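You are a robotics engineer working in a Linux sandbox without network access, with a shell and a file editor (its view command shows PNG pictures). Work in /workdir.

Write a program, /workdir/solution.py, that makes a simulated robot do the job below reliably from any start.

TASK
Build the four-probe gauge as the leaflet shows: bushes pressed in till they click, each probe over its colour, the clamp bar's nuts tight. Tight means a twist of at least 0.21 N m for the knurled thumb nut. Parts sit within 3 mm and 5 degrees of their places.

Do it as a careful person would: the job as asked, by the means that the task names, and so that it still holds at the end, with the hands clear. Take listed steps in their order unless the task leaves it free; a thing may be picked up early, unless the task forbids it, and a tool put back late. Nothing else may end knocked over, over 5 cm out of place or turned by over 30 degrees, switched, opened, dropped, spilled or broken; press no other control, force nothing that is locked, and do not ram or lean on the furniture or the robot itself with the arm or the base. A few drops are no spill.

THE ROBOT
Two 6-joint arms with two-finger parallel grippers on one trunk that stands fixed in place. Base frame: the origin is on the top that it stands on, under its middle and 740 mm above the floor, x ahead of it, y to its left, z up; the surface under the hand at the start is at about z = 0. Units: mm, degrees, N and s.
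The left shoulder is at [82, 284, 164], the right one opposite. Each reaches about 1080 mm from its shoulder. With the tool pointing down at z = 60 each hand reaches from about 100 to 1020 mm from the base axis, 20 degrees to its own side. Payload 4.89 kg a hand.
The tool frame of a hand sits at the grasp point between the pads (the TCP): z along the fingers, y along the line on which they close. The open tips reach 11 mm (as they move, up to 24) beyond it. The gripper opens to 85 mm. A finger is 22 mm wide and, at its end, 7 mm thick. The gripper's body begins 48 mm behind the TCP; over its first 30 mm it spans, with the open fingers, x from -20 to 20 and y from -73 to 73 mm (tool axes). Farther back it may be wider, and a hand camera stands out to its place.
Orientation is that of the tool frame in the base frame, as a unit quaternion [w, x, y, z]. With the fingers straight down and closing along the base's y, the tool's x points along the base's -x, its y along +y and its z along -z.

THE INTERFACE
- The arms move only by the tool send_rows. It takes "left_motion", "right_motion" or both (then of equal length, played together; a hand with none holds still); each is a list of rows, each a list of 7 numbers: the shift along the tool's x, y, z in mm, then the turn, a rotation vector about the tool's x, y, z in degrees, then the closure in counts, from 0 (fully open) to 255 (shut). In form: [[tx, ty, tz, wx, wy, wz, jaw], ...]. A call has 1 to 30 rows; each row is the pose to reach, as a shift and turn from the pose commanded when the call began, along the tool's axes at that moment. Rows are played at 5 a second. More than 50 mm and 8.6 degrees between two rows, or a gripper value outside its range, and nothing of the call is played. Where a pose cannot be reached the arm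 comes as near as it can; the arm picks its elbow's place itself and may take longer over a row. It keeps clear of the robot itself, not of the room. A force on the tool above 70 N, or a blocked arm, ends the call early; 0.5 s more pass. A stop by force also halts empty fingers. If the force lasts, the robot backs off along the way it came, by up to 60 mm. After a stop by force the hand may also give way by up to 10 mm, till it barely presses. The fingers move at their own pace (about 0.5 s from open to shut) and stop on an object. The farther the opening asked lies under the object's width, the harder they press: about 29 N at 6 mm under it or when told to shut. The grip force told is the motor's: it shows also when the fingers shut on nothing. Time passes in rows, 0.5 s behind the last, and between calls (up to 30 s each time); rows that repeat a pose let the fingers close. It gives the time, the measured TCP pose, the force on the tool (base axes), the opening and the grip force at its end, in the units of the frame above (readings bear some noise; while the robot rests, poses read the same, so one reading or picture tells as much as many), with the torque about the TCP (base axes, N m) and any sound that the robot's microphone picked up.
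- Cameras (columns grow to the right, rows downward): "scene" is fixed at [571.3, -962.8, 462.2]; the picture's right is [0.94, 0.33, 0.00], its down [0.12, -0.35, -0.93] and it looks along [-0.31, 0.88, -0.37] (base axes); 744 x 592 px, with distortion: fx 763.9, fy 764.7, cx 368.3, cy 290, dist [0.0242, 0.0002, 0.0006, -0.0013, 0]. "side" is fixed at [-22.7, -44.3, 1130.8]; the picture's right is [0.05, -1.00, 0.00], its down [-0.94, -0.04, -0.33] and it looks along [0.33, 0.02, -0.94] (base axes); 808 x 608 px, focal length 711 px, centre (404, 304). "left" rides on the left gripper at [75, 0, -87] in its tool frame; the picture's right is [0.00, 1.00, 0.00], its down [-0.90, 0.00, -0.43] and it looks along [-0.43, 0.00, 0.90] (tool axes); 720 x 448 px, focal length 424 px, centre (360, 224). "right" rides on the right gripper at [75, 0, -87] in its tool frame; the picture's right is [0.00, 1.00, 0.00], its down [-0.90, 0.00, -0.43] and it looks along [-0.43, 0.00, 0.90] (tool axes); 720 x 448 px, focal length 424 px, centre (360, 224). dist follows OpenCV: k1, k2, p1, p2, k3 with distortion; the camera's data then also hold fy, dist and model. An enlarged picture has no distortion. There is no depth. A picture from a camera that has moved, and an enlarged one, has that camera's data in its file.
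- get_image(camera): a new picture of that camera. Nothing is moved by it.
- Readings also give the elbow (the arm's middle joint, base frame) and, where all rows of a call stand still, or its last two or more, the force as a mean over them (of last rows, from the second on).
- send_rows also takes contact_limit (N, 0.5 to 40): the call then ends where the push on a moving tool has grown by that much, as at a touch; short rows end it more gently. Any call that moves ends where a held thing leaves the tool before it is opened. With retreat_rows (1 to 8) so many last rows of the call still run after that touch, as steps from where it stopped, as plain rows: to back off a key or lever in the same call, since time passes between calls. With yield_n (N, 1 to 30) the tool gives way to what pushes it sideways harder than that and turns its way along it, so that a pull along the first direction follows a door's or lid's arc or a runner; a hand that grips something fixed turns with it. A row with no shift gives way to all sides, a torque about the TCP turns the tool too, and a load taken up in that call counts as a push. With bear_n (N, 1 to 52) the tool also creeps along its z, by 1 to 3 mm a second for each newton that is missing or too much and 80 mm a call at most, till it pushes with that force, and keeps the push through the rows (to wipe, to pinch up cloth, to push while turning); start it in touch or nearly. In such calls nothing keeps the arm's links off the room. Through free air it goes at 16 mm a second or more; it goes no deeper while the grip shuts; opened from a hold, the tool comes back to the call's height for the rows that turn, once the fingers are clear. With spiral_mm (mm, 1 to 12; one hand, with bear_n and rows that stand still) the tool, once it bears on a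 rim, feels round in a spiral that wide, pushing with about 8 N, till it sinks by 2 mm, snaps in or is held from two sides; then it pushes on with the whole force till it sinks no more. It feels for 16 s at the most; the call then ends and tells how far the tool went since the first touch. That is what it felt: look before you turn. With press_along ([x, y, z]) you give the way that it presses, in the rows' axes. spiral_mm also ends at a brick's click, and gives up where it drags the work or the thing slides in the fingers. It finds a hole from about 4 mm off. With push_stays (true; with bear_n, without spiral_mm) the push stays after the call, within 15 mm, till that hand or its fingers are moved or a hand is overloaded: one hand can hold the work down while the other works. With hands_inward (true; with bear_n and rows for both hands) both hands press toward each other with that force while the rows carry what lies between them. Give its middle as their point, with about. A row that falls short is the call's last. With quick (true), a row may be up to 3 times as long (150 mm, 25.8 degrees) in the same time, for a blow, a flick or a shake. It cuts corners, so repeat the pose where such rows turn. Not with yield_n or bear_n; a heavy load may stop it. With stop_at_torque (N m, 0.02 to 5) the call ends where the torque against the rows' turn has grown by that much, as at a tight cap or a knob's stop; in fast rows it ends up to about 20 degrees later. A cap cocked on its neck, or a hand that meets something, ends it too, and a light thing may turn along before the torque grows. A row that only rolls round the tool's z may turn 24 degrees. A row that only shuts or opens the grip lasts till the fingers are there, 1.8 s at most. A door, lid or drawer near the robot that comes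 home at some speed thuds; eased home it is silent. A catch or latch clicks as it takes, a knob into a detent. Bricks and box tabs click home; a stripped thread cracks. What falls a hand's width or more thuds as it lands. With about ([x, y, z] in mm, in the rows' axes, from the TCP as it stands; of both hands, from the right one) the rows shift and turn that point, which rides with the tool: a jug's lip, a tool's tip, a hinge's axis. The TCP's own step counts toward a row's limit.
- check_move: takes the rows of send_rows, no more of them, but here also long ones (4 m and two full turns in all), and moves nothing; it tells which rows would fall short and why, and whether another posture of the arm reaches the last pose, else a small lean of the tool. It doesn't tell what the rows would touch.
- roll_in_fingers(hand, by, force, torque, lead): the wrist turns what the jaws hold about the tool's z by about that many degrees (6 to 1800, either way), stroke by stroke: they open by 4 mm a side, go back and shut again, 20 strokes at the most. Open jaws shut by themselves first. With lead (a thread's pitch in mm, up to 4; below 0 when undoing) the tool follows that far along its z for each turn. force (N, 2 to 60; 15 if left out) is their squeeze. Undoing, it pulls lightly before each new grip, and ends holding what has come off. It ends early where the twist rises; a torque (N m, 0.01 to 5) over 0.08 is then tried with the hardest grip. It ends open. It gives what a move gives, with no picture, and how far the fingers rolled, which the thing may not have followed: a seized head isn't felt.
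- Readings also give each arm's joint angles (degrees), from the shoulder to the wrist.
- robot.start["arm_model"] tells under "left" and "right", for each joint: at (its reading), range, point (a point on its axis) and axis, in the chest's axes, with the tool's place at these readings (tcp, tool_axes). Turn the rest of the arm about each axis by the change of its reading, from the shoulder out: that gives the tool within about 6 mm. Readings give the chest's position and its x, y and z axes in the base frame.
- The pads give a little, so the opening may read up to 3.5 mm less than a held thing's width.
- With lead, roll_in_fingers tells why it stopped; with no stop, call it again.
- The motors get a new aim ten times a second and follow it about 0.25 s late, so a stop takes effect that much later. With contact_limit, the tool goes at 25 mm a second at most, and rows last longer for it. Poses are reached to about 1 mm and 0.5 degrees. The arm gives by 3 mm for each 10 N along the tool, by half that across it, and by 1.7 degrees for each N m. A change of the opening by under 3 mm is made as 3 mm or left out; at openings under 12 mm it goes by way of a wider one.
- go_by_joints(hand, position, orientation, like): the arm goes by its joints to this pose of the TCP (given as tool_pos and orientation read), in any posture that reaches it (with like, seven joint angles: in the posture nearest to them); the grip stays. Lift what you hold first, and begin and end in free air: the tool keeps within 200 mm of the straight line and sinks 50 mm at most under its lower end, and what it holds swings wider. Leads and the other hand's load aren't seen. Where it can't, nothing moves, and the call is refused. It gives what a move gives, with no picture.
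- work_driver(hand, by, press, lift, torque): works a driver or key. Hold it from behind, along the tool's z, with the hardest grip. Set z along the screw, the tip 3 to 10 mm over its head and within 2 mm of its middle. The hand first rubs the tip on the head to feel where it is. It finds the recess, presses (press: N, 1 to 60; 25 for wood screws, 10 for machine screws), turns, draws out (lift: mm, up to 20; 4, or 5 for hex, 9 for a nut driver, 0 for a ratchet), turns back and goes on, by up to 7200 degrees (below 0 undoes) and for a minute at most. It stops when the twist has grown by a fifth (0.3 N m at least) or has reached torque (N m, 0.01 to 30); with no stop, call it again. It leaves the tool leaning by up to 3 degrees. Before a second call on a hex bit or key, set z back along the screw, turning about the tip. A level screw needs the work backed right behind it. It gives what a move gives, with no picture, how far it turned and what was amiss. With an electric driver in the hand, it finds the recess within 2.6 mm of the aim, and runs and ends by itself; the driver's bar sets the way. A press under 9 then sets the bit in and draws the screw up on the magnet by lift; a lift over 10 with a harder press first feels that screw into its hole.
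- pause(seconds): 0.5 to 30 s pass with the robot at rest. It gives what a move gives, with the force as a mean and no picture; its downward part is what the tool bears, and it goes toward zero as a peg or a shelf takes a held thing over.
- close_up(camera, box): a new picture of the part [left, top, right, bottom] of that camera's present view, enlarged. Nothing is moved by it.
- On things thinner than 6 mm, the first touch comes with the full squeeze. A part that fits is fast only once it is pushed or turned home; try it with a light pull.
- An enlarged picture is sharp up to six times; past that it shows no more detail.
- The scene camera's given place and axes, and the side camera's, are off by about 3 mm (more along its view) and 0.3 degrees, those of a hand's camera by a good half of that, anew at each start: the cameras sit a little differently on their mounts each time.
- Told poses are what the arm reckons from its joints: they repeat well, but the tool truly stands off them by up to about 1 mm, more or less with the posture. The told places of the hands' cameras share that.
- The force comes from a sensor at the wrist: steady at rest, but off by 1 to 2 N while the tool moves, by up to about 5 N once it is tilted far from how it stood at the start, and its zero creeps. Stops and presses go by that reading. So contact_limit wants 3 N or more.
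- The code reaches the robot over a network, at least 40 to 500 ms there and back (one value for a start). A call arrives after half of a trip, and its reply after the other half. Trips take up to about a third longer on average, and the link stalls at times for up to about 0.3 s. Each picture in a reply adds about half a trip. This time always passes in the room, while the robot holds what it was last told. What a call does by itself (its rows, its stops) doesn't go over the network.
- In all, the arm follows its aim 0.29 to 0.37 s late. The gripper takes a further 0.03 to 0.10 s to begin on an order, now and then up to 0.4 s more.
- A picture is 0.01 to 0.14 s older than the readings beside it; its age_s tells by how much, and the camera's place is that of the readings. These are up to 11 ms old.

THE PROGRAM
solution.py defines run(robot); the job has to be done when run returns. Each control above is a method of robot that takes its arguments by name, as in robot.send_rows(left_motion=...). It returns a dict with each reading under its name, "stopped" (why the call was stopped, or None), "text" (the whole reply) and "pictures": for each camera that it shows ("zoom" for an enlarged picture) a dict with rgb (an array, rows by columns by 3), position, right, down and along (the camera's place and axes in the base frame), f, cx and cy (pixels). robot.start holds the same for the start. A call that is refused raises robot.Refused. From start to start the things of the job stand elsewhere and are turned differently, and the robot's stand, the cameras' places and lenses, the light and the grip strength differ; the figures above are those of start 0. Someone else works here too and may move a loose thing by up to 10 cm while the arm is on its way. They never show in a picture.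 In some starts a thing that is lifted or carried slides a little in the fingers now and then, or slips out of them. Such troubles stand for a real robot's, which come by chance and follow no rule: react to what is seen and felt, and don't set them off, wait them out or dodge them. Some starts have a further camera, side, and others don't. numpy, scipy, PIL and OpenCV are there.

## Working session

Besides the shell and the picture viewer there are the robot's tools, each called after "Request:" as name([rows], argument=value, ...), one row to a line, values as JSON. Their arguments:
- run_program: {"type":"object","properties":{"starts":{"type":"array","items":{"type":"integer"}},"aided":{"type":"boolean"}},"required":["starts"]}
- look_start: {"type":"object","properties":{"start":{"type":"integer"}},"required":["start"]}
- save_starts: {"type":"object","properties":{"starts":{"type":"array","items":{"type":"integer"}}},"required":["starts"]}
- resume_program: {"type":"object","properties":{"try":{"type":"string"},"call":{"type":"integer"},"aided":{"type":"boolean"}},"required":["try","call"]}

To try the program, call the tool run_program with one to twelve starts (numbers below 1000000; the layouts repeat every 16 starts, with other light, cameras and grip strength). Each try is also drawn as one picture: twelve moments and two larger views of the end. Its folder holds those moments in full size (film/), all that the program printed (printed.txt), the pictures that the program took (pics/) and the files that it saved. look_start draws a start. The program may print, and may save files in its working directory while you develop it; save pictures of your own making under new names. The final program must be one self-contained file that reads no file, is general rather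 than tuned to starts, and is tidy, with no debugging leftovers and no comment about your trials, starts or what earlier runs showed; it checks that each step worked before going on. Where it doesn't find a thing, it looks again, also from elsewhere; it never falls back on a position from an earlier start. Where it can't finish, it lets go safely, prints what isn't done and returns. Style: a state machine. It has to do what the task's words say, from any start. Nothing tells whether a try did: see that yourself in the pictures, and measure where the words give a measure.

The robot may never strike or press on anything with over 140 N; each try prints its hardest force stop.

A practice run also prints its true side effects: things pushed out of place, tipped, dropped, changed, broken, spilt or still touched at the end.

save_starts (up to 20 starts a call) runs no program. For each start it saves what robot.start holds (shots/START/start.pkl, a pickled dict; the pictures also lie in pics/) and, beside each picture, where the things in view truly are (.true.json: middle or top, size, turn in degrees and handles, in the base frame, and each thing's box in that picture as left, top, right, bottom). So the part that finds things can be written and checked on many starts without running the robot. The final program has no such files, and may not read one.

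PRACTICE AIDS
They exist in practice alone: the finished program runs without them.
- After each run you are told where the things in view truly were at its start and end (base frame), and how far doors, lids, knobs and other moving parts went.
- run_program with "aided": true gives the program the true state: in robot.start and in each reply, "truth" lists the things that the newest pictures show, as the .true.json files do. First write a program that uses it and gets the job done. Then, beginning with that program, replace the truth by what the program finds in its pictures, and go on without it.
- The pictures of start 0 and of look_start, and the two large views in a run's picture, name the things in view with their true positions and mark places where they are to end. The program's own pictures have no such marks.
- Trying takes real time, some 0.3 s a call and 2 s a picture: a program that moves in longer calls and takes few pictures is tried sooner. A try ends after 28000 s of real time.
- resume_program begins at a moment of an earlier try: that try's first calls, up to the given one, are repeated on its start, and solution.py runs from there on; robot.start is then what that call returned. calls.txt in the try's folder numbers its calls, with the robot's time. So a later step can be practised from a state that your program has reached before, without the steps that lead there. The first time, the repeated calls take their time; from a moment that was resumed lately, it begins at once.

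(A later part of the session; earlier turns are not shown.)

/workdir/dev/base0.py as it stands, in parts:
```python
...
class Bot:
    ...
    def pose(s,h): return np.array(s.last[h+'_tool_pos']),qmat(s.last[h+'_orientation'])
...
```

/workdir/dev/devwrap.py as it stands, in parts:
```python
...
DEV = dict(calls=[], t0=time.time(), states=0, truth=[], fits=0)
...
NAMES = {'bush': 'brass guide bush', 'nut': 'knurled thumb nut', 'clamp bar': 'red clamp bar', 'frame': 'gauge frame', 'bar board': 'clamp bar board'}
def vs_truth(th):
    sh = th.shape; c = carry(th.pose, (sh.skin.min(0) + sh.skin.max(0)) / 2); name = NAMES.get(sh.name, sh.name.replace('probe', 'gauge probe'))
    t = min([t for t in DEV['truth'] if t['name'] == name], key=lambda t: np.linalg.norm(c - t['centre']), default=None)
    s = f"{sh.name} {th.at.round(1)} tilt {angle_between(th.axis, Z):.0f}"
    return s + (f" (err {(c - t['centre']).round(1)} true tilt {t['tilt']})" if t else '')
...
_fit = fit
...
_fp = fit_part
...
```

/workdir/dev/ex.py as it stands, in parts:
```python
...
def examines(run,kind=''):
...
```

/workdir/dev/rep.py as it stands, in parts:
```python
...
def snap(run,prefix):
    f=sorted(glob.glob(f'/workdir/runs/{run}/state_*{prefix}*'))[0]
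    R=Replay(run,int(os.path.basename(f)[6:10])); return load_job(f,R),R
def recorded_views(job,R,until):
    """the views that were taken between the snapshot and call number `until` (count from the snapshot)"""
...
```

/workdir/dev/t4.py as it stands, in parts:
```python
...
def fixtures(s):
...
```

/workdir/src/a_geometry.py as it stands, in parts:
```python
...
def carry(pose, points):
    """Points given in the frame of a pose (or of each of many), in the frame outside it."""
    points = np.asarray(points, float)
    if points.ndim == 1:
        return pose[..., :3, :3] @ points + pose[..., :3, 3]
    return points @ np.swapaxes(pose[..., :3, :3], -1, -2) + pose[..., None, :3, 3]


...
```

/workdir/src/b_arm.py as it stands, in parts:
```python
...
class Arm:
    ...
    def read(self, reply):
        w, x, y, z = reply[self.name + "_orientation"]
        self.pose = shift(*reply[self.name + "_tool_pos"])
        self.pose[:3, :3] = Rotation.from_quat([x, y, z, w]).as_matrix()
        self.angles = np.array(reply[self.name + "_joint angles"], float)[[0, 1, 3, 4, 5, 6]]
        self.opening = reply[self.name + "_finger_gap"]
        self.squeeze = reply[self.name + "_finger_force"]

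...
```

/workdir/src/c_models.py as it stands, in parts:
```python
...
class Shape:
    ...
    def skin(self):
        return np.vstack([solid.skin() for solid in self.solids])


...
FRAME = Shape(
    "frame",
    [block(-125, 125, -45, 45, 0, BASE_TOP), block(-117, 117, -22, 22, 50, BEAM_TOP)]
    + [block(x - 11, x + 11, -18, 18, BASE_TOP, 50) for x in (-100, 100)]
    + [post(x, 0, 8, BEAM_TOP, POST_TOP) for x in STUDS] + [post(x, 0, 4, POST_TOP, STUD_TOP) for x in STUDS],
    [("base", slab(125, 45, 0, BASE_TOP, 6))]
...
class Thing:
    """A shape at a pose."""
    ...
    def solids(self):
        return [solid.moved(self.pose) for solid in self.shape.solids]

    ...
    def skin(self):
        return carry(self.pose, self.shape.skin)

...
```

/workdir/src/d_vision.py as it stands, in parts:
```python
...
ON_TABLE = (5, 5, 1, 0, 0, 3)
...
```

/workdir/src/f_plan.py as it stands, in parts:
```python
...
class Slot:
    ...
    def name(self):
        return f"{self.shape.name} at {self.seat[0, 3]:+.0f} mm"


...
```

```bash
cd /workdir && grep -n "bush board\|mounts" runs/016_start8/log.txt | cut -c1-220; grep -n "fit calibrate" runs/016_start*/log.txt | cut -c1-220; grep -n "mounts" runs/01[56]_start*/log.txt | cut -c1-220
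```

```text
7:[  46    82s]       fit refit q 0.67 moved [-0.4 -1.2 -1.1] 0.1deg bush board [367.8 229.4  -2.6] tilt 0 (err [-0.2  0.4 -2.6] true tilt 0)
10:[  46    82s] mounts [array([ 74.68,  -1.17, -86.19]), array([ 78.2 ,   2.45, -89.76])] ['red probe at -60 mm', 'yellow probe at -20 mm', 'green probe at +20 mm', 'blue probe at +60 mm']
25:[  52   126s]       fit refit q 0.77 moved [ 1.  -0.3 -0.3] 0.1deg bush board [368.7 229.1  -2.9] tilt 0 (err [ 0.7  0.1 -2.9] true tilt 0)
65:[ 114   230s]       fit refit q 0.78 moved [ 0.1 -0.2  0.2] 0.1deg bush board [368.9 228.9  -2.7] tilt 0 (err [ 0.9 -0.1 -2.7] true tilt 0)
100:[ 172   338s]       fit refit q 0.72 moved [-0.9  0.   0.3] 0.0deg bush board [368.  228.9  -2.3] tilt 0 (err [-0.  -0.1 -2.3] true tilt 0)
121:[ 205   385s]       fit refit q 0.61 moved [-1.1  0.2  1. ] 0.0deg bush board [366.9 229.2  -1.3] tilt 0
138:[ 212   415s]       fit refit q 0.77 moved [ 0.9 -0.1 -0.7] 0.1deg bush board [367.8 229.1  -2.1] tilt 0 (err [-0.2  0.1 -2.1] true tilt 0)
167:[ 247   476s]       fit refit q 0.75 moved [-0.3 -0.2  0. ] 0.0deg bush board [367.6 228.9  -2.1] tilt 0 (err [-0.4 -0.1 -2.1] true tilt 0)
190:[ 282   534s]       fit refit q 0.71 moved [ 0.4  0.1 -0.1] 0.0deg bush board [368.  229.   -2.2] tilt 0 (err [-0.  -0.  -2.2] true tilt 0)
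219:[ 325   599s]       fit refit q 0.74 moved [-0.3  0.1  0.2] 0.0deg bush board [367.7 229.1  -2. ] tilt 0 (err [-0.3  0.1 -2. ] true tilt 0)
243:[ 368   679s]       fit refit q 0.79 moved [ 0.9  0.1 -0.4] 0.1deg bush board [368.6 229.2  -2.4] tilt 0 (err [ 0.6  0.2 -2.4] true tilt 0)
273:[ 422   811s]       fit refit q 0.74 moved [-1.  -0.1 -0.2] 0.1deg bush board [367.6 229.   -2.6] tilt 0 (err [-0.4  0.  -2.6] true tilt 0)
runs/016_start10/log.txt:4:[  37    59s]       fit calibrate q 0.57 moved [0.  2.2 0.3] 0.1deg frame [264.2  -2.   -1.3] tilt 0 (err [ 0.2  0.  -1.3] true tilt 0)
runs/016_start10/log.txt:5:[  47    80s]       fit calibrate q 0.53 moved [-0.8 -0.3  0.4] 0.0deg frame [263.4  -2.3  -0.9] tilt 0 (err [-0.6 -0.3 -0.9] true tilt 0)
runs/016_start11/log.txt:4:[  37    63s]       fit calibrate q 0.61 moved [ 2.8 -1.  -0.3] 0.2deg frame [313.2 -71.2  -0.1] tilt 0 (err [ 0.2 -0.2 -0.1] true tilt 0)
runs/016_start11/log.txt:5:[  46    81s]       fit calibrate q 0.56 moved [-0.3 -0.  -0.2] 0.4deg frame [312.9 -71.2  -0.4] tilt 0 (err [-0.1 -0.2 -0.4] true tilt 0)
runs/016_start8/log.txt:4:[  37    62s]       fit calibrate q 0.61 moved [-0.2 -0.  -0.3] 0.2deg frame [346.9 -24.   -2. ] tilt 0 (err [-0.1  0.  -2. ] true tilt 0)
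runs/016_start8/log.txt:5:[  46    78s]       fit calibrate q 0.60 moved [-0.1  0.   0.3] 0.1deg frame [346.8 -24.   -1.8] tilt 0 (err [-0.2  0.  -1.8] true tilt 0)
runs/016_start9/log.txt:4:[  38    62s]       fit calibrate q 0.56 moved [0.9 0.7 0.1] 0.2deg frame [276.8 -28.8  -0.1] tilt 0 (err [ 0.8  0.2 -0.1] true tilt 0)
runs/016_start9/log.txt:5:[  48    83s]       fit calibrate q 0.53 moved [-0.5 -0.1  0.1] 0.4deg frame [276.3 -28.9   0. ] tilt 0 (err [0.3 0.1 0. ] true tilt 0)
runs/015_start1/log.txt:10:[  49   107s] mounts [array([ 73.11,   2.23, -86.36]), array([ 74.44,   1.81, -89.58])] ['red probe at -60 mm', 'yellow probe at -20 mm', 'green probe at +20 mm', 'blue probe at +60 mm']
runs/015_start5/log.txt:10:[  47   106s] mounts [array([ 73.92,   0.97, -86.32]), array([ 74.47,  -0.79, -89.88])] ['blue probe at -60 mm', 'green probe at -20 mm', 'yellow probe at +20 mm', 'red probe at +60 mm']
runs/015_start6/log.txt:10:[  46    99s] mounts [array([ 73.32,  -0.07, -88.54]), array([ 75.58,   0.1 , -86.79])] ['blue probe at -60 mm', 'green probe at -20 mm', 'yellow probe at +20 mm', 'red probe at +60 mm']
runs/015_start7/log.txt:10:[  48    93s] mounts [array([ 75.19,   0.47, -90.27]), array([ 74.1 ,   0.13, -87.32])] ['red probe at -60 mm', 'yellow probe at -20 mm', 'green probe at +20 mm', 'blue probe at +60 mm']
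runs/016_start10/log.txt:10:[  47    85s] mounts [array([ 75.92,   0.23, -89.54]), array([ 76.92,   1.35, -88.89])] ['red probe at -60 mm', 'yellow probe at -20 mm', 'green probe at +20 mm', 'blue probe at +60 mm']
runs/016_start11/log.txt:10:[  46    88s] mounts [array([ 75.92,  -0.73, -88.93]), array([ 73.24,  -1.2 , -86.6 ])] ['blue probe at -60 mm', 'green probe at -20 mm', 'yellow probe at +20 mm', 'red probe at +60 mm']
runs/016_start8/log.txt:10:[  46    82s] mounts [array([ 74.68,  -1.17, -86.19]), array([ 78.2 ,   2.45, -89.76])] ['red probe at -60 mm', 'yellow probe at -20 mm', 'green probe at +20 mm', 'blue probe at +60 mm']
runs/016_start9/log.txt:10:[  48    89s] mounts [array([ 74.64,   0.48, -89.08]), array([ 72.94,   1.54, -85.37])] ['red probe at -60 mm', 'yellow probe at -20 mm', 'green probe at +20 mm', 'blue probe at +60 mm']
```

```bash
cd /workdir && cat src/d_vision.py
```

```text
# --------------------------------------------------------------------------------------------
# Seeing
# --------------------------------------------------------------------------------------------

# Hue from and to, least and most saturation, once the table is taken for white.
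COLOURS = {"brass": (22, 62, 0.26, 1), "yellow": (44.5, 60, 0.45, 1), "red": (-18, 14, 0.33, 1),
           "green": (115, 151, 0.3, 1), "blue": (212, 236, 0.57, 1), "base": (205, 236, 0.29, 0.62),
           "board": (200, 240, 0.085, 0.27), "blue paint": (205, 240, 0.33, 1)}
WORK_AREA = np.array([(70.0, -600.0), (620.0, 485.0)])
BACK_OF_TABLE = np.array([(360.0, -600.0), (670.0, 500.0)])


def ramp(values, middle, width):
    return np.clip((values - middle) / width + 0.5, 0, 1)


def look_up(image, pixels):
    """The image's values between its pixels."""
    flat = pixels.reshape(-1, pixels.shape[-2], 2).astype(np.float32)
    values = cv2.remap(image, flat, None, cv2.INTER_LINEAR, borderMode=cv2.BORDER_REPLICATE)
    return values.reshape(pixels.shape[:-1] + image.shape[2:])


class View:
    """One picture of a hand's camera, with the parts of the robot that stood in its way.

    The camera is taken to ride on the tool, so the view improves as its seat there gets known.
    """

    def __init__(self, picture, arm, blinds, distance):
        self.rgb = cv2.GaussianBlur(np.asarray(picture["rgb"], np.float32), (0, 0), 0.7)
        self.focal, self.centre = picture["f"], np.array([picture["cx"], picture["cy"]]) - 0.5
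        self.size, self.grain = np.array(self.rgb.shape[1::-1]), distance / self.focal
        self.arm, self.tool, self.blinds, self.maps = arm, arm.pose, blinds, {}

    @property
    def camera(self):
        return self.tool @ self.arm.mount

    @property
    def eye(self):
        return self.camera[:3, 3]

    def project(self, points):
        """Pixels of points, and the size of a pixel at each."""
        camera = self.camera
        local = (points - camera[:3, 3]) @ camera[:3, :3]
        grain = np.maximum(local[..., 2], 1e-3) / self.focal
        return local[..., :2] / grain[..., None] + self.centre, grain

    def rays(self, pixels):
        """Ways from the eye through pixels, each 1 mm deep."""
        level = (pixels - self.centre) / self.focal
        return np.concatenate([level, np.ones_like(level[..., :1])], -1) @ self.camera[:3, :3].T

    def within(self, pixels, margin=2):
        return np.all((pixels > margin) & (pixels < self.size - 1 - margin), -1)

    def shows(self, points, solids=()):
        seen = self.within(self.project(points)[0])
        seen[seen] = ~hidden(self.blinds, self.eye, points[seen], 1.0)
        seen[seen] = ~hidden(solids, self.eye, points[seen], -0.6)
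        return seen

    def darkness(self, value, width):
        """How much darker each pixel is than what lies round dark spots of up to that width."""
        scale = min(1.0, 20 * self.grain / width)
        small = cv2.resize(value, None, fx=scale, fy=scale, interpolation=cv2.INTER_AREA)
        span = int(width * scale / self.grain) | 1
        around = cv2.morphologyEx(small, cv2.MORPH_CLOSE, np.ones((span, span), np.uint8))
        return 1 - value / (cv2.resize(around, value.shape[::-1]) + 0.005)

    def colour(self, name):
        """How much each pixel is of that colour, from 0 to 1."""
        if name not in self.maps:
            balanced = self.rgb / self.arm.white
            hue, saturation, value = cv2.split(cv2.cvtColor(balanced, cv2.COLOR_RGB2HSV))
            if name == "line":
                share = ramp(self.darkness(value, 7), 0.2, 0.3)
            elif name == "dark":
                share = ramp(self.darkness(value, 55), 0.27, 0.2)
            elif name == "black":
                red, _, blue = cv2.split(balanced)
                share = ramp(np.maximum(self.darkness(value, 42), self.darkness(blue, 42)), 0.22, 0.18)
                share *= (1 - ramp((blue - red) / (value + 0.01), 0.11, 0.08)) * (1 - ramp(saturation, 0.32, 0.12))
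            else:
                low, high, least, most = COLOURS[name]
                off = np.abs((hue - (low + high) / 2 + 180) % 360 - 180)
                share = (1 - ramp(off, (high - low) / 2, 4)) * ramp(saturation, least, min(0.16, least))
                share *= (1 - ramp(saturation, most, 0.06) * (most < 1)) * ramp(self.rgb.max(2), 20, 16)
            self.maps[name] = share.astype(np.float32)
        return self.maps[name]


def table_white(views):
    """The colour of the bare table, which fills most of the bright part of the views."""
    pixels = np.concatenate([view.rgb[::4, ::4].reshape(-1, 3) for view in views])
    brightness = pixels.mean(1)
    return np.median(pixels[brightness > np.percentile(brightness, 60)], 0).astype(np.float32)


def outline(view, points, spacing):
    """Spots along the outline of a convex piece, with the way that the outline runs there."""
    pixels, grain = view.project(points)
    if grain.min() * view.focal < 20:
        return np.zeros((0, 3)), np.zeros((0, 3))
    order = cv2.convexHull(pixels.astype(np.float32), clockwise=False, returnPoints=False)[:, 0]
    order = np.r_[order, order[0]]
    way = np.r_[0, np.cumsum(np.linalg.norm(np.diff(pixels[order], axis=0), axis=1))] * grain.mean()
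    marks = np.arange(0, way[-1], spacing)
    corners = points[order]
    spots = np.column_stack([np.interp(marks, way, corners[:, k]) for k in range(3)])
    return spots, unit(np.diff(corners, axis=0))[np.searchsorted(way, marks, "right") - 1]


def contours(view, thing, solids):
    """The visible spots of a thing's outlines and edges: (colour, spots, tangents) in its frame."""
    shape, pose, own, found = thing.shape, thing.pose, thing.solids, []
    is_part = isinstance(shape, Part)
    for index, (colour, points) in enumerate(shape.bodies):
        spots, tangents = outline(view, carry(pose, points), 1.2 if is_part else 4.0)
        if is_part:
            free = ~hidden([own[1 - index]], view.eye, spots + 90 * unit(spots - view.eye), -0.5)
        else:
            free = ~hidden(own, view.eye, spots, -0.6)
        found.append((colour, spots[free], tangents[free]))
    if shape.edges:
        edges = [carry(pose, edge) for edge in shape.edges]
        spots = np.vstack([(edge[1:] + edge[:-1]) / 2 for edge in edges])
        free = ~hidden(own, view.eye, spots, -0.6)
        found.append((None, spots[free], np.vstack([unit(np.diff(edge, axis=0)) for edge in edges])[free]))
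    seen = view.shows(np.vstack([spots for _, spots, _ in found]), solids)
    seen = np.split(seen, np.cumsum([len(spots) for _, spots, _ in found]))
    return [(colour, carry(inverse(pose), spots[keep]), tangents[keep] @ pose[:3, :3])
            for (colour, spots, tangents), keep in zip(found, seen) if keep.any()]


def match_edges(view, colour, spots, tangents, reach):
    """Looks for an edge across the contour at each spot.

    Gives how far off each lies, how clear it is (0 to 1), the direction in space in which that
    distance counts, and the size of a pixel there.
    """
    pixels, grain = view.project(spots)
    along = unit(view.project(spots + 0.1 * tangents)[0] - pixels)
    across = np.column_stack([along[:, 1], -along[:, 0]])
    stride = np.maximum(0.7, reach / grain / 7)
    steps = np.arange(-9, 10)
    line = pixels[:, None] + (stride[:, None] * steps)[..., None] * across[:, None]
    beside = (np.maximum(1.0, 0.4 / grain)[:, None] * along)[:, None]
    lines = np.stack([line - beside, line, line + beside])
    rgb = look_up(view.rgb, lines).mean(0)
    change = np.linalg.norm(rgb[:, 2:] - rgb[:, :-2], axis=-1)
    strength = change / (np.linalg.norm(rgb[:, 2:] + rgb[:, :-2], axis=-1) / 2 + 60) / 0.12
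    if colour is not None:
        share = look_up(view.colour(colour), lines).mean(0)
        share = np.pad(share, ((0, 0), (1, 1)), "edge")
        fall = np.clip(share[:, :-4] - share[:, 4:], 0, 1)
        change, strength = change * (fall + 0.06), strength * (fall + 0.15)
    best = 1 + np.argmax((change * np.exp(-(steps[1:-1] / 8.0) ** 2))[:, 1:-1], axis=1)
    rows = np.arange(len(best))
    before, peak, after = (change[rows, best + k] for k in (-1, 0, 1))
    between = np.clip(0.5 * (before - after) / np.minimum(before - 2 * peak + after, -1e-6), -0.5, 0.5)
    clear = np.minimum(strength[rows, best], 1) * (peak >= np.maximum(before, after))
    camera = view.camera[:3, :3]
    slant = np.sum(across * (pixels - view.centre), 1) / view.focal
    normals = np.column_stack([across, -slant]) @ camera.T
    return (best - 8 + between) * stride * grain, clear, normals, grain


def fit(thing, views, solids, doubt, reaches, play=0.4, mount_doubt=None):
    """Moves a thing till its contours lie on the edges in the views; gives how well they do.

    doubt tells how far it may be off along and about its own axes. Each view may be off by play.
    With mount_doubt the camera's seat on its hand is corrected as well.
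    """
    views = list(views)
    doubt = np.r_[doubt, np.zeros(6) if mount_doubt is None else mount_doubt, [play] * 3 * len(views)]
    total, agreement = np.zeros(len(doubt)), 0.0
    for reach in reaches:
        seen = [contours(view, thing, solids) for view in views]
        for _ in range(3):
            normal, wish, scores = np.eye(len(doubt)), -total.copy(), []
            for index, (view, groups) in enumerate(zip(views, seen)):
                own = slice(12 + 3 * index, 15 + 3 * index)
                pose, camera = shift(*total[own] * play) @ thing.pose, view.camera
                count = sum(len(spots) for _, spots, _ in groups)
                for colour, local, tangents in groups:
                    spots = carry(pose, local)
                    off, clear, normals, grain = match_edges(view, colour, spots, tangents @ pose[:3, :3].T, reach)
                    slopes = np.zeros((len(off), len(doubt)))
                    for first, frame, sign in ((0, pose, 1), (6, camera, -1)):
                        levers = np.radians(np.cross(spots - frame[:3, 3], normals))
                        slopes[:, first:first + 6] = sign * np.hstack([normals @ frame[:3, :3], levers @ frame[:3, :3]])
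                    slopes[:, own] = normals
                    slopes *= doubt
                    noise = 0.12 + 0.4 * grain
                    weight = clear / (1 + (off / (reach / 4 + noise)) ** 2) ** 2 / noise ** 2 * min(0.3, 40 / count)
                    normal += slopes.T @ (slopes * weight[:, None])
                    wish += slopes.T @ (off * weight)
                    scores.append(clear * (np.abs(off) < 0.35 + 0.8 * grain))
            step = np.linalg.solve(normal, wish)
            total += step
            step *= doubt
            thing.pose = thing.pose @ shift(*step[:3]) @ turn(step[3:6])
            if mount_doubt is not None:
                views[0].arm.mount = views[0].arm.mount @ shift(*step[6:9]) @ turn(step[9:12])
            scores = np.concatenate(scores + [np.zeros(8)])
            agreement = scores.mean()
    return agreement


ON_TABLE = (5, 5, 1, 0, 0, 3)
LOOSE = (5, 5, 5, 20, 20, 0)


def find_fixture(shape, views, solids):
    """Searches the table for a large thing; gives it, or None if nothing fits the views."""
    cell, area = 4.0, BACK_OF_TABLE if shape is LEAFLET else WORK_AREA
    xs, ys = (np.arange(low, high, cell) for low, high in area.T)
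    span = int(max(np.abs(patch[1:]).max() for _, _, patches in shape.marks for patch in patches) * 1.3 / cell)
    layers = []
    for colour, z, patches in shape.marks:
        points = np.stack(np.meshgrid(xs, ys, [z]), -1)[:, :, 0].astype(float)
        summed, count = np.zeros(points.shape[:2], np.float32), np.full(points.shape[:2], 0.2, np.float32)
        for view in views:
            seen = view.shows(points, solids)
            summed += seen * look_up(cv2.blur(view.colour(colour), (3, 3)), view.project(points)[0])
            count += seen
        stencil = np.zeros((2 * span + 1, 2 * span + 1), np.float32)
        marks = cell * np.arange(-span, span + 1)
        for weight, x0, x1, y0, y1 in patches:
            stencil += weight * np.outer(ramp(marks, y0, cell) - ramp(marks, y1, cell),
                                         ramp(marks, x0, cell) - ramp(marks, x1, cell))
        layers.append((summed / count, stencil))
    guesses = []
    for yaw in np.arange(0, 360, 2.0):
        spin = cv2.getRotationMatrix2D((span, span), -yaw, 1)
        score = sum(cv2.filter2D(layer, -1, cv2.warpAffine(stencil, spin, stencil.shape),
                                 borderType=cv2.BORDER_CONSTANT) for layer, stencil in layers)
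        row, column = np.unravel_index(score.argmax(), score.shape)
        guesses.append((score.max(), xs[column], ys[row], yaw))
    tried, results = [], []
    for score, x, y, yaw in sorted(guesses, reverse=True):
        pose = standing(x, y, yaw, 20.0 * (shape is BAR))
        if (len(tried) < 3 and score > 0.7 * max(guesses)[0]
                and all(np.any(np.greater(gap_between(pose, other), (25, 15))) for other in tried)):
            tried.append(pose)
            thing = Thing(shape, pose)
            results.append((fit(thing, views, solids, ON_TABLE, (6, 3, 1.5), 0.8), thing))
    agreement, thing = max(results, key=lambda result: result[0], default=(0.0, None))
    return thing if agreement > 0.35 else None


def read_patches(frame, views, solids):
    """The colour painted on the beam's side below each hole, or None if that is not clear."""
    readings = []
    for y in (-22.2, 22.2):
        spots = carry(frame.pose, [[(x + dx, y, z) for dx in (-6, 0, 6) for z in (58, 61, 64)] for x in HOLES])
        summed, count = {colour: 0.0 for colour in PROBES}, 3.0
        for view in views:
            seen = view.shows(spots, solids) & (unit(view.eye - spots) @ frame.pose[:3, 1] * np.sign(y) > 0.2)
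            count = count + seen.sum(1)
            for colour in PROBES:
                share = view.colour("blue paint" if colour == "blue" else colour)
                summed[colour] = summed[colour] + (seen * look_up(share, view.project(spots)[0])).sum(1)
        for order in itertools.permutations(PROBES):
            readings.append((min(summed[colour][k] / count[k] for k, colour in enumerate(order)), order))
    share, order = max(readings)
    return order if share > 0.3 else None


def spot_parts(shape, views, solids, area, most):
    """Places where the views agree on a spot of the part's colour and size, the best first."""
    size, responses, places = 2.0 * shape.sections[0][0], [], []
    for view in views:
        share, span = view.colour(shape.colour), size / view.grain
        inner, outer = (cv2.blur(share, (int(k * span) | 1,) * 2) for k in (0.75, 2.2))
        response = inner - (outer * 2.2 ** 2 - inner * 0.75 ** 2) / (2.2 ** 2 - 0.75 ** 2)
        responses.append(response)
        peaks = (response > 0.2) & (response >= cv2.dilate(response, np.ones((int(span / 2) | 1,) * 2, np.uint8)))
        pixels = np.unique(np.argwhere(peaks)[:, ::-1] // 2 * 2, axis=0).astype(float)
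        rays = view.rays(pixels)[:, None]
        heights = np.arange(8.0, 150.0, 2.0)[:, None]
        places.append((view.eye + rays * (heights - view.eye[2]) / np.minimum(rays[..., 2:], -0.05)).reshape(-1, 3))
    places = np.vstack(places)
    places = places[np.all((places[:, :2] > area[0]) & (places[:, :2] < area[1]), 1)]
    if len(places):
        reach = max(-shape.tip, shape.top) + 8
        gap = clearance(solids + [TABLE], places[:, None], enough=reach + 1)
        places = places[(gap > 3.5) & (gap < reach)]
    if not len(places):
        return []
    seen = np.array([view.shows(places, solids) for view in views])
    votes = seen * np.array([look_up(response, view.project(places[None])[0])[0]
                             for view, response in zip(views, responses)])
    found = []
    while len(found) < most:
        scores = votes.sum(0) / (seen.sum(0) + 1.0)
        if scores.max() < 0.15:
            break
        found.append(places[scores.argmax()])
        for k, view in enumerate(views):
            way = unit(found[-1] - view.eye)
            votes[k, np.linalg.norm(np.cross(places - found[-1], way), axis=1) < 0.8 * size] = 0
    return found


class Silhouettes:
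    """Tells how well a part's coloured pieces would cover that colour round a place."""

    def __init__(self, shape, views, solids, place):
        self.pieces = [points[::2] for colour, points in shape.bodies if colour]
        self.area = np.pi * shape.sections[0][0] ** 2 * (1.15 if shape is NUT else 1.4)
        self.windows = []
        steps = np.arange(-30.0, 30.0, 0.5)
        grid = np.stack(np.meshgrid(steps, steps), -1)
        for view in views:
            middle, grain = view.project(place)
            pixels = middle + grid / grain
            front = view.eye + view.rays(pixels) * (grain * view.focal - 4)
            gain = (2 * look_up(view.colour(shape.colour), pixels) - 0.9) * view.shows(front, solids)
            self.windows.append((view, middle, grain, gain))

    def score(self, pose):
        gained = 0.0
        for view, middle, grain, gain in self.windows:
            mask = np.zeros(gain.shape, np.uint8)
            for points in self.pieces:
                corners = ((view.project(carry(pose, points))[0] - middle) * grain + 30) * 2
                cv2.fillConvexPoly(mask, cv2.convexHull((corners * 8).astype(np.int32)), 1, shift=3)
            gained += gain[mask > 0].sum() / 4
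        return gained / self.area / len(self.windows)


def shaft_score(thing, views, solids):
    """How much the pictures change across a probe's shaft rather than along it."""
    spots = carry(thing.pose, np.linspace((0, 0, -13), (0, 0, thing.shape.tip + 7), 12))
    scores = []
    for view in views:
        across = unit(np.cross(thing.axis, spots[0] - view.eye))
        band = spots[:, None] + np.arange(-6.0, 6.1, 1.0)[:, None] * across
        seen = view.shows(spots, solids + thing.solids[:1])
        if seen.sum() > 4:
            value = np.log(look_up(view.rgb, view.project(band[seen])[0]).mean(-1) + 30)
            scores.append(np.sort(np.abs(np.diff(np.median(value, 0))))[:-2].sum())
    return np.tanh(np.mean(scores) / 0.7) if scores else 0.3


def resting_axes(shape, solids, place):
    """Directions other than upright in which a part could rest with its head at that place."""
    if shape.kind != "probe":
        tilts = (45, 76, 95, 135) if shape is BUSH else (20, 45, 90, 135)
        return [heading(azimuth, tilt) for tilt in tilts for azimuth in range(0, 360, 20)]
    axes = np.array([[heading(azimuth, tilt) for tilt in range(30, 130, 2)] for azimuth in range(0, 360, 4)])
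    shafts = place + axes[:, :, None] * np.linspace(-16, shape.tip + 5, 6)[:, None]
    free = clearance(solids + [TABLE], shafts, 4.0, 5) > -1.5
    return [fan[ok.argmax()] for fan, ok in zip(axes, free) if ok.any()]


def settle(part, solids):
    """Corrects what the pictures show poorly: a lying probe's slope, and a nut's height in its shadow."""
    table = TABLE
    if part.shape is NUT:
        poses = lifted(part.pose, np.arange(0, 2.6, 0.25))
        undersides = carry(poses, part.shape.skin)
    elif part.shape.kind == "probe" and abs(part.axis[2]) < 0.8:
        hinge = unit(np.cross(Z, part.axis))
        poses = np.array([shift(*part.at) @ turn(hinge, tilt) @ shift(*-part.at) @ part.pose
                          for tilt in np.arange(-9, 9.1, 0.5)])
        undersides = carry(poses, np.linspace((0, 0, -16), (0, 0, part.shape.tip + 6), 12)) - 4 * Z
        if abs(part.at[2] - LYING_HEAD) < 3.5:
            table = TABLE.moved(shift(0, 0, part.at[2] - LYING_HEAD))
    else:
        return
    free = clearance(solids + [table], undersides, enough=5) > 0
    if free.argmax() > 0:
        part.pose = poses[free.argmax()]


def misfit(thing, solids):
    """By how many mm a part would sink into other things or hang in the air."""
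    gaps = [clearance(solids + [TABLE], solid.skin()) for solid in thing.solids]
    if thing.axis[2] > 0.98:
        return max(-gaps[0] - 2, min(gaps) - 3, -thing.skin[:, 2].min() - 2, 0)
    hanging = max(gaps) if thing.shape.kind == "probe" and thing.axis[2] > -0.98 else min(gaps)
    return max(-min(gaps) - 2, hanging - 3, 0)


def fit_part(shape, views, solids, place, former=None):
    """Finds how the part near that place stands or lies; gives how well it fits, and the part.

    If its former pose is given, only that is tried.
    """
    views = [view for view in views if view.shows(place[None], solids)[0]]
    views = sorted(views, key=lambda view: view.project(place)[1])[:4]
    if not views:
        return 0.0, None
    silhouettes = Silhouettes(shape, views, solids, place)

    def likeness(thing):
        score = silhouettes.score(thing.pose)
        return 0.6 * score + 0.5 * shaft_score(thing, views, solids) if shape.kind == "probe" else score

    def guess(axis, middle=7.0 * (shape is BUSH)):
        return Thing(shape, pointing(place + middle * axis, axis))

    if former is None:
        guesses = [guess(Z, 0.0), guess(-Z)] + [guess(Z)] * (shape is BUSH)
        for thing in sorted(map(guess, resting_axes(shape, solids, place)), key=likeness, reverse=True):
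            if len(guesses) < 7 and all(angle_between(thing.axis, other.axis) > 18 for other in guesses):
                guesses.append(thing)
    else:
        guesses = [Thing(shape, former)]
    results = []
    for thing in guesses:
        score = (fit(thing, views, solids, LOOSE, (5, 2.5, 1.2), 0.5) + likeness(thing)) / 2
        settle(thing, solids)
        score -= 0.03 * misfit(thing, solids) + 0.02 * (thing.axis[2] < 0.98)
        alike = [solid for solid in solids + TRUNK if solid.colour == shape.colour]
        score -= 0.2 * (clearance(alike, thing.at[None]) < 28)
        results.append((score * (1.0 if len(views) > 1 else 0.6), thing))
    return max(results, key=lambda result: result[0])


def find_parts(wanted, views, solids, area=WORK_AREA, known=()):
    """Searches an area, and the places of known parts, for the wanted parts; gives those found."""
    candidates = [fit_part(shape, views, solids, place) for shape in dict.fromkeys(wanted)
                  for place in spot_parts(shape, views, solids, area, wanted.count(shape) + 2)]
    candidates += [fit_part(part.shape, views, solids, part.at, part.pose) for part in known]
    found = []
    for score, thing in sorted(candidates, key=lambda candidate: -candidate[0]):
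        if (score > 0.36 and sum(other.shape is thing.shape for other in found) < wanted.count(thing.shape)
                and clearance(solids + solids_of(found), thing.at[None]) > 2):
            found.append(thing)
    return found
```

```bash
cd /workdir && for r in 015_start1 015_start5 015_start6 015_start7 016_start8 016_start9 016_start10 016_start11; do echo $r; grep "fit calibrate" runs/$r/log.txt | cut -c50-140; grep "contact_limit': 34" runs/$r/log.txt | cut -c15-120; done
```

```text
015_start1
0.8  2.9 -0.6] 0.1deg frame [292.4 -87.6  -0.1] tilt 0 (err [-0.6  0.4 -0.1] true tilt 0)
0.6 -0.6  0.5] 0.0deg frame [293.  -88.1   0.4] tilt 0 (err [-0.  -0.1  0.4] true tilt 0)
    send_rows left {'contact_limit': 34.0} [314.9, -32.2, 104.6] F [0.2, -0.2, 1.3] gap 0.0 21.9 STOP stop
    send_rows left {'contact_limit': 34.0} [300.4, -69.2, 104.8] F [-0.2, 0.2, 0.5] gap 0.0 24.0 STOP stop
    send_rows left {'contact_limit': 34.0} [286.2, -106.3, 104.7] F [0.0, -0.3, 1.1] gap 0.0 28.8 STOP sto
    send_rows left {'contact_limit': 34.0} [271.5, -142.8, 104.6] F [0.0, 0.1, 0.9] gap 0.0 28.3 STOP stop
015_start5
1.5 -0.2 -0.7] 0.1deg frame [270.8 -85.1  -0.6] tilt 0 (err [-0.2 -0.1 -0.6] true tilt 0)
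.3 0.1 0.5] 0.0deg frame [271.1 -85.   -0.1] tilt 0 (err [ 0.1  0.  -0.1] true tilt 0)
    send_rows left {'contact_limit': 34.0} [212.0, -94.5, 105.1] F [1.1, -0.6, 1.6] gap 0.0 21.0 STOP stop
    send_rows left {'contact_limit': 34.0} [251.0, -87.4, 105.1] F [1.1, -0.9, 2.2] gap 0.0 19.5 STOP stop
    send_rows left {'contact_limit': 34.0} [291.5, -81.9, 105.2] F [1.2, -0.3, 2.0] gap 0.0 22.0 STOP stop
    send_rows left {'contact_limit': 34.0} [329.4, -76.5, 105.0] F [0.1, -0.2, 1.7] gap 0.0 19.6 STOP stop
015_start6
1.1 -0.6  0.1] 0.1deg frame [363.4 -41.2  -0.8] tilt 0 (err [ 0.4  0.8 -0.8] true tilt 0)
1.6 -0.5 -0.4] 0.1deg frame [361.9 -41.7  -1.2] tilt 0 (err [-1.1  0.3 -1.2] true tilt 0)
    send_rows left {'contact_limit': 34.0} [364.0, -21.4, 104.5] F [0.4, -0.7, 0.9] gap 0.0 19.7 STOP stop
    send_rows left {'contact_limit': 34.0} [361.2, -61.4, 104.4] F [0.5, -0.2, 1.0] gap 0.0 19.1 STOP stop
    send_rows left {'contact_limit': 34.0} [366.2, 17.7, 104.5] F [0.5, 0.1, 0.9] gap 0.0 23.8 STOP stoppe
    send_rows left {'contact_limit': 34.0} [358.1, -100.8, 104.5] F [0.9, 0.1, 1.2] gap 0.0 18.8 STOP stop
015_start7
0.3 -0.4 -0.1] 0.1deg frame [325.7 -84.9  -0.3] tilt 0 (err [-0.3  0.1 -0.3] true tilt 0)
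0.9 -0.3 -0.4] 0.2deg frame [326.6 -85.2  -0.7] tilt 0 (err [ 0.6 -0.2 -0.7] true tilt 0)
    send_rows left {'contact_limit': 34.0} [336.2, -66.5, 104.9] F [-0.6, -0.1, 2.5] gap 0.0 26.9 STOP sto
    send_rows left {'contact_limit': 34.0} [318.3, -102.7, 104.9] F [-0.4, -0.2, 2.4] gap 0.0 23.7 STOP st
    send_rows left {'contact_limit': 34.0} [352.1, -31.1, 104.8] F [-0.7, -0.4, 2.4] gap 0.0 27.6 STOP sto
    send_rows left {'contact_limit': 34.0} [302.7, -139.0, 104.9] F [0.0, 0.0, 2.5] gap 0.0 23.6 STOP stop
016_start8
0.2 -0.  -0.3] 0.2deg frame [346.9 -24.   -2. ] tilt 0 (err [-0.1  0.  -2. ] true tilt 0)
0.1  0.   0.3] 0.1deg frame [346.8 -24.   -1.8] tilt 0 (err [-0.2  0.  -1.8] true tilt 0)
    send_rows left {'contact_limit': 34.0} [287.9, -27.3, 105.0] F [1.1, -0.2, 1.2] gap 0.0 33.0 STOP stop
    send_rows left {'contact_limit': 34.0} [366.5, -23.3, 105.0] F [1.2, -0.1, 1.4] gap 0.0 31.2 STOP stop
    send_rows left {'contact_limit': 34.0} [406.5, -21.3, 104.8] F [1.1, -0.2, 1.6] gap 0.0 31.1 STOP stop
    send_rows left {'contact_limit': 34.0} [326.8, -24.5, 105.0] F [0.9, -0.7, 1.5] gap 0.0 33.2 STOP stop
016_start9
.9 0.7 0.1] 0.2deg frame [276.8 -28.8  -0.1] tilt 0 (err [ 0.8  0.2 -0.1] true tilt 0)
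0.5 -0.1  0.1] 0.4deg frame [276.3 -28.9   0. ] tilt 0 (err [0.3 0.1 0. ] true tilt 0)
    send_rows left {'contact_limit': 34.0} [257.7, -22.9, 105.0] F [0.1, -0.3, 1.4] gap 0.0 22.0 STOP stop
    send_rows left {'contact_limit': 34.0} [219.8, -10.9, 105.0] F [0.5, -0.1, 1.3] gap 0.0 19.0 STOP stop
    send_rows left {'contact_limit': 34.0} [295.5, -35.7, 105.0] F [-0.1, 0.1, 1.5] gap 0.0 20.1 STOP stop
    send_rows left {'contact_limit': 34.0} [333.5, -47.3, 104.7] F [0.2, -0.3, 1.9] gap 0.0 20.2 STOP stop
016_start10
.  2.2 0.3] 0.1deg frame [264.2  -2.   -1.3] tilt 0 (err [ 0.2  0.  -1.3] true tilt 0)
0.8 -0.3  0.4] 0.0deg frame [263.4  -2.3  -0.9] tilt 0 (err [-0.6 -0.3 -0.9] true tilt 0)
    send_rows left {'contact_limit': 34.0} [243.4, -2.8, 104.8] F [0.2, -0.4, 1.4] gap 0.0 30.6 STOP stopp
    send_rows left {'contact_limit': 34.0} [283.1, -0.8, 104.9] F [-0.1, -0.4, 2.2] gap 0.0 33.1 STOP stop
    send_rows left {'contact_limit': 34.0} [204.1, -5.4, 104.8] F [0.0, -0.3, 1.8] gap 0.0 32.9 STOP stopp
    send_rows left {'contact_limit': 34.0} [322.3, 0.9, 104.8] F [-0.4, 0.2, 2.2] gap 0.0 32.3 STOP stoppe
016_start11
2.8 -1.  -0.3] 0.2deg frame [313.2 -71.2  -0.1] tilt 0 (err [ 0.2 -0.2 -0.1] true tilt 0)
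0.3 -0.  -0.2] 0.4deg frame [312.9 -71.2  -0.4] tilt 0 (err [-0.1 -0.2 -0.4] true tilt 0)
    send_rows left {'contact_limit': 34.0} [312.5, -51.0, 104.7] F [-0.1, 0.8, 1.8] gap 0.0 23.8 STOP stop
    send_rows left {'contact_limit': 34.0} [313.2, -90.9, 104.9] F [-0.2, 0.2, 1.3] gap 0.0 22.7 STOP stop
    send_rows left {'contact_limit': 34.0} [313.4, -130.6, 104.8] F [0.0, -0.2, 1.3] gap 0.0 19.6 STOP sto
    send_rows left {'contact_limit': 34.0} [312.8, -12.2, 104.7] F [-0.1, 0.3, 1.4] gap 0.0 20.2 STOP stop
```

```bash
cd /workdir && cat dev/ex.py; ls runs/016_start8 | head -40; cat src/a_geometry.py | head -80
```

```text
"""re-run all recorded examine states offline; usage: ex.py kind run..."""
exec(open('/workdir/dev/rep.py').read())
log=lambda *a:None
def examines(run,kind=''):
    fs=sorted(glob.glob(f'/workdir/runs/{run}/state_*'),key=os.path.getmtime)
    for f,g in zip(fs,fs[1:]):
        if f.endswith('examine.pkl'):
            job=load_job(f,Replay.__new__(Replay)) if 0 else None
            job,R=snap(run,os.path.basename(f)[6:])
            if kind in job.part.shape.name and job.part.shape is not BAR:
                n=int(os.path.basename(g)[6:10])-int(os.path.basename(f)[6:10])
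                yield f,job,recorded_views(job,R,n)
if __name__=='__main__':
  for run in sys.argv[2:]:
    for f,job,views in examines(run,sys.argv[1]):
        p=job.part; b=job.bench
        for thing in b.fixtures.values():
            if clearance(thing.solids, p.solids[0].skin(), enough=60) < 50: b.refit(thing, views, (1, 1, 0.5, 0, 0, 0.3), (2, 1.2))
        found=find_parts([p.shape],views,b.solids(p),p.at[:2]+[[-40],[40]],[p])
        print(run,os.path.basename(f)[6:10],vs_truth(found[0]) if found else 'NONE',flush=True)
calls.pkl
calls.txt
film
film.png
log.txt
pics
printed.txt
solution.py
start.pkl
state_0000_withdraw.pkl
state_0002_survey.pkl
state_0028_calibrate.pkl
state_0046_examine.pkl
state_0046_list_parts.pkl
state_0052_pick.pkl
state_0060_insert.pkl
state_0101_confirm.pkl
state_0103_press.pkl
state_0108_examine.pkl
state_0114_pick.pkl
state_0122_lay_out.pkl
state_0128_examine.pkl
state_0134_pick.pkl
state_0142_insert.pkl
state_0159_confirm.pkl
state_0161_press.pkl
state_0166_examine.pkl
state_0172_pick.pkl
state_0180_recover.pkl
state_0180_survey.pkl
state_0205_examine.pkl
state_0205_list_parts.pkl
state_0212_pick.pkl
state_0220_insert.pkl
state_0234_confirm.pkl
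state_0236_press.pkl
state_0241_examine.pkl
state_0247_pick.pkl
state_0255_insert.pkl
state_0269_confirm.pkl
"""Builds the four-probe gauge: four bushes, four probes, the clamp bar and its two nuts.

Everything is found in the pictures of the hand cameras by fitting models of the things to them.
Grasps and paths are checked against those models. The job itself is the state machine `Job`.
Lengths are in mm, angles in degrees, forces in N; a pose is a 4 x 4 matrix in the base frame.
"""
import enum
import functools
import itertools
from types import SimpleNamespace

import cv2
import numpy as np
from scipy.spatial.transform import Rotation

X, Y, Z = np.eye(3)


class Trouble(Exception):
    """A step did not work out; the state machine decides how to go on."""


# --------------------------------------------------------------------------------------------
# Poses and solids
# --------------------------------------------------------------------------------------------

def unit(v):
    v = np.asarray(v, float)
    return v / np.maximum(np.linalg.norm(v, axis=-1, keepdims=True), 1e-9)


def angle_between(a, b):
    return np.degrees(np.arccos(np.clip(np.sum(unit(a) * unit(b), -1), -1, 1)))


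def heading(azimuth, tilt=90.0):
    """The unit vector that leans from the vertical by tilt, toward the azimuth."""
    a, t = np.radians(azimuth), np.radians(tilt)
    return np.array([np.sin(t) * np.cos(a), np.sin(t) * np.sin(a), np.cos(t)])


def shift(x, y, z):
    pose = np.eye(4)
    pose[:3, 3] = x, y, z
    return pose


def turn(axis, degrees=1.0):
    pose = np.eye(4)
    pose[:3, :3] = Rotation.from_rotvec(np.asarray(axis, float) * degrees, degrees=True).as_matrix()
    return pose


def standing(x, y, yaw, z=0.0):
    return shift(x, y, z) @ turn(Z, yaw)


def pointing(origin, axis, side=None):
    """The pose at origin whose z lies along axis and whose y lies as near to side as it can."""
    z = unit(axis)
    if side is None:
        side = Y if abs(z[1]) < 0.9 else X
    x = unit(np.cross(side, z))
    pose = shift(*origin)
    pose[:3, :3] = np.column_stack([x, np.cross(z, x), z])
    return pose


def inverse(pose):
    return np.linalg.inv(pose)


def carry(pose, points):
    """Points given in the frame of a pose (or of each of many), in the frame outside it."""
    points = np.asarray(points, float)
    if points.ndim == 1:
        return pose[..., :3, :3] @ points + pose[..., :3, 3]
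    return points @ np.swapaxes(pose[..., :3, :3], -1, -2) + pose[..., None, :3, 3]
```

```bash
cd /workdir && cat > dev/cal.py <<'EOF'
"""compare calibration variants offline; usage: cal.py run..."""
exec(open('/workdir/dev/ex.py').read().split("if __name__")[0])
def err(th):
    sh = th.shape; c = carry(th.pose, (sh.skin.min(0) + sh.skin.max(0)) / 2); name = NAMES.get(sh.name, sh.name.replace('probe', 'gauge probe'))
    t = min([t for t in DEV['truth'] if t['name'] == name], key=lambda t: np.linalg.norm(c - t['centre']), default=None)
    return c - t['centre'] if t else np.full(3,np.nan)
def calib(run, pin):
    fs=sorted(glob.glob(f'/workdir/runs/{run}/state_*'),key=os.path.getmtime)
    k=next(i for i,f in enumerate(fs) if f.endswith('calibrate.pkl'))
    job,R=snap(run,'calibrate'); n=int(os.path.basename(fs[k+1])[6:10])-int(os.path.basename(fs[k])[6:10])
    views=recorded_views(job,R,n); b=job.bench
    for arm in job.body.arms[::-1]:
        own=[v for v in views if v.arm is arm]
        frame=Thing(FRAME,b.frame.pose.copy())
        if pin: frame.pose[2,3]=0
        q=_fit(frame,own,b.solids(b.frame),(5,5,pin,0,0,3) if pin else ON_TABLE,(6,3,1.5,1),0.3,(2,2,2.5,.2,.2,.2))
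        b.frame.pose=frame.pose
        print('  ',pin,arm.name,f'q {q:.3f}',err(frame).round(2),arm.mount[:3,3].round(2))
    return [a.mount for a in job.body.arms]
for run in sys.argv[1:]:
    print(run)
    M={pin:calib(run,pin) for pin in (0,0.15)}
    E={0:[],0.15:[]}
    for f,job,views in examines(run,''):
        p=job.part; b=job.bench; pose=p.pose.copy(); fx={k:t.pose.copy() for k,t in b.fixtures.items()}
        for pin in M:
            for a,m in zip(job.body.arms,M[pin]): a.mount=m
            for k,t in b.fixtures.items():
                t.pose=fx[k].copy()
                if pin: t.pose[2,3]=0
            th=Thing(p.shape,pose.copy())
            q,th=_fp(p.shape,views,b.solids(p),p.at,pose)
            E[pin].append(np.r_[err(th),q] if th and q>0.4 else np.full(4,np.nan))
    for pin in E:
        e=np.array(E[pin]); e=e[np.linalg.norm(e[:,:3],axis=1)<5]
        print('  ',pin,len(e),'mean',e.mean(0).round(2),'rms',np.sqrt((e**2).mean(0))[:3].round(2),flush=True)
EOF
export OMP_NUM_THREADS=1 OPENBLAS_NUM_THREADS=1
(python dev/cal.py 016_start8 016_start9 016_start10 016_start11 > /tmp/c1.txt 2>&1 &) ; python dev/cal.py 015_start1 015_start5 015_start6 015_start7 > /tmp/c2.txt 2>&1; sleep 15; cat /tmp/c1.txt /tmp/c2.txt
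```

```text
016_start8
   0 right q 0.609 [-0.08  0.02 -2.04] [ 78.2    2.45 -89.76]
   0 left q 0.596 [-0.22  0.05 -1.77] [ 74.68  -1.17 -86.19]
   0.15 right q 0.609 [-0.09  0.02 -0.01] [ 77.83   2.47 -91.67]
   0.15 left q 0.599 [-0.22  0.05 -0.  ] [ 74.38  -1.19 -87.85]
   0 12 mean [ 0.11  0.2  -2.74  0.8 ] rms [0.5  0.38 2.77]
   0.15 12 mean [ 0.09  0.1  -0.64  0.8 ] rms [0.63 0.27 0.78]
016_start9
   0 right q 0.564 [ 0.77  0.23 -0.09] [ 72.94   1.54 -85.37]
   0 left q 0.533 [0.28 0.15 0.  ] [ 74.64   0.48 -89.08]
   0.15 right q 0.565 [0.77 0.22 0.  ] [ 72.95   1.54 -85.47]
   0.15 left q 0.528 [0.28 0.14 0.  ] [ 74.65   0.46 -89.07]
   0 14 mean [ 0.21  0.07 -1.01  0.75] rms [0.39 0.19 1.1 ]
   0.15 14 mean [ 0.21  0.08 -1.04  0.74] rms [0.4  0.2  1.51]
016_start10
   0 right q 0.573 [ 0.2   0.01 -1.27] [ 76.92   1.35 -88.89]
   0 left q 0.531 [-0.65 -0.28 -0.87] [ 75.92   0.23 -89.54]
   0.15 right q 0.576 [ 0.28 -0.04 -0.  ] [ 76.85   1.43 -90.13]
   0.15 left q 0.526 [-0.65 -0.24  0.  ] [ 75.91   0.14 -90.33]
   0 13 mean [ 0.09  0.05 -1.53  0.74] rms [0.64 0.8  1.85]
   0.15 13 mean [ 0.06 -0.1  -0.77  0.74] rms [0.64 0.7  1.17]
016_start11
   0 right q 0.612 [ 0.19 -0.18 -0.14] [ 73.24  -1.2  -86.6 ]
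   0 left q 0.563 [-0.07 -0.21 -0.35] [ 75.92  -0.73 -88.93]
   0.15 right q 0.609 [ 0.19 -0.18 -0.01] [ 73.21  -1.19 -86.74]
   0.15 left q 0.565 [-0.05 -0.19 -0.01] [ 75.89  -0.7  -89.24]
   0 11 mean [-0.51  0.17 -0.74  0.77] rms [1.   0.4  1.37]
   0.15 11 mean [-0.5   0.14 -0.52  0.77] rms [1.01 0.38 1.42]
015_start1
   0 right q 0.618 [-0.6   0.44 -0.08] [ 74.44   1.81 -89.58]
   0 left q 0.628 [-0.01 -0.15  0.43] [ 73.11   2.23 -86.36]
   0.15 right q 0.622 [-0.6   0.44 -0.01] [ 74.42   1.83 -89.64]
   0.15 left q 0.621 [-0.04 -0.16  0.02] [ 73.17   2.18 -85.98]
   0 13 mean [0.05 0.09 0.16 0.81] rms [0.42 0.43 0.34]
   0.15 13 mean [ 0.08  0.11 -0.14  0.8 ] rms [0.42 0.4  0.42]
015_start5
   0 right q 0.605 [-0.21 -0.11 -0.61] [ 74.47  -0.79 -89.88]
   0 left q 0.572 [ 0.11  0.03 -0.13] [ 73.92   0.97 -86.32]
   0.15 right q 0.600 [-0.21 -0.11 -0.02] [ 74.37  -0.81 -90.44]
   0.15 left q 0.569 [0.1  0.03 0.01] [ 73.88   0.99 -86.4 ]
   0 11 mean [ 0.02  0.01 -1.29  0.75] rms [0.44 0.43 1.42]
   0.15 11 mean [ 0.04  0.01 -0.94  0.76] rms [0.43 0.44 1.13]
015_start6
   0 right q 0.615 [ 0.44  0.85 -0.81] [ 75.58   0.1  -86.79]
   0 left q 0.618 [-1.14  0.35 -1.16] [ 73.32  -0.07 -88.54]
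   0.15 right q 0.615 [ 0.45  0.85 -0.  ] [ 75.43   0.1  -87.54]
   0.15 left q 0.619 [-1.13  0.35 -0.01] [ 73.09  -0.07 -89.64]
   0 13 mean [-0.38  0.31 -1.88  0.8 ] rms [0.76 0.47 1.89]
   0.15 13 mean [-0.43  0.24 -0.65  0.81] rms [0.88 0.43 0.71]
015_start7
   0 right q 0.552 [-0.29  0.06 -0.32] [ 74.1    0.13 -87.32]
   0 left q 0.573 [ 0.64 -0.21 -0.73] [ 75.19   0.47 -90.27]
   0.15 right q 0.555 [-0.29  0.06 -0.  ] [ 74.04   0.15 -87.61]
   0.15 left q 0.571 [ 0.64 -0.21 -0.01] [ 75.04   0.47 -90.93]
   0 11 mean [ 0.77  0.25 -1.31  0.76] rms [1.06 0.35 1.48]
   0.15 11 mean [ 0.74  0.15 -0.75  0.76] rms [0.95 0.37 0.88]
```

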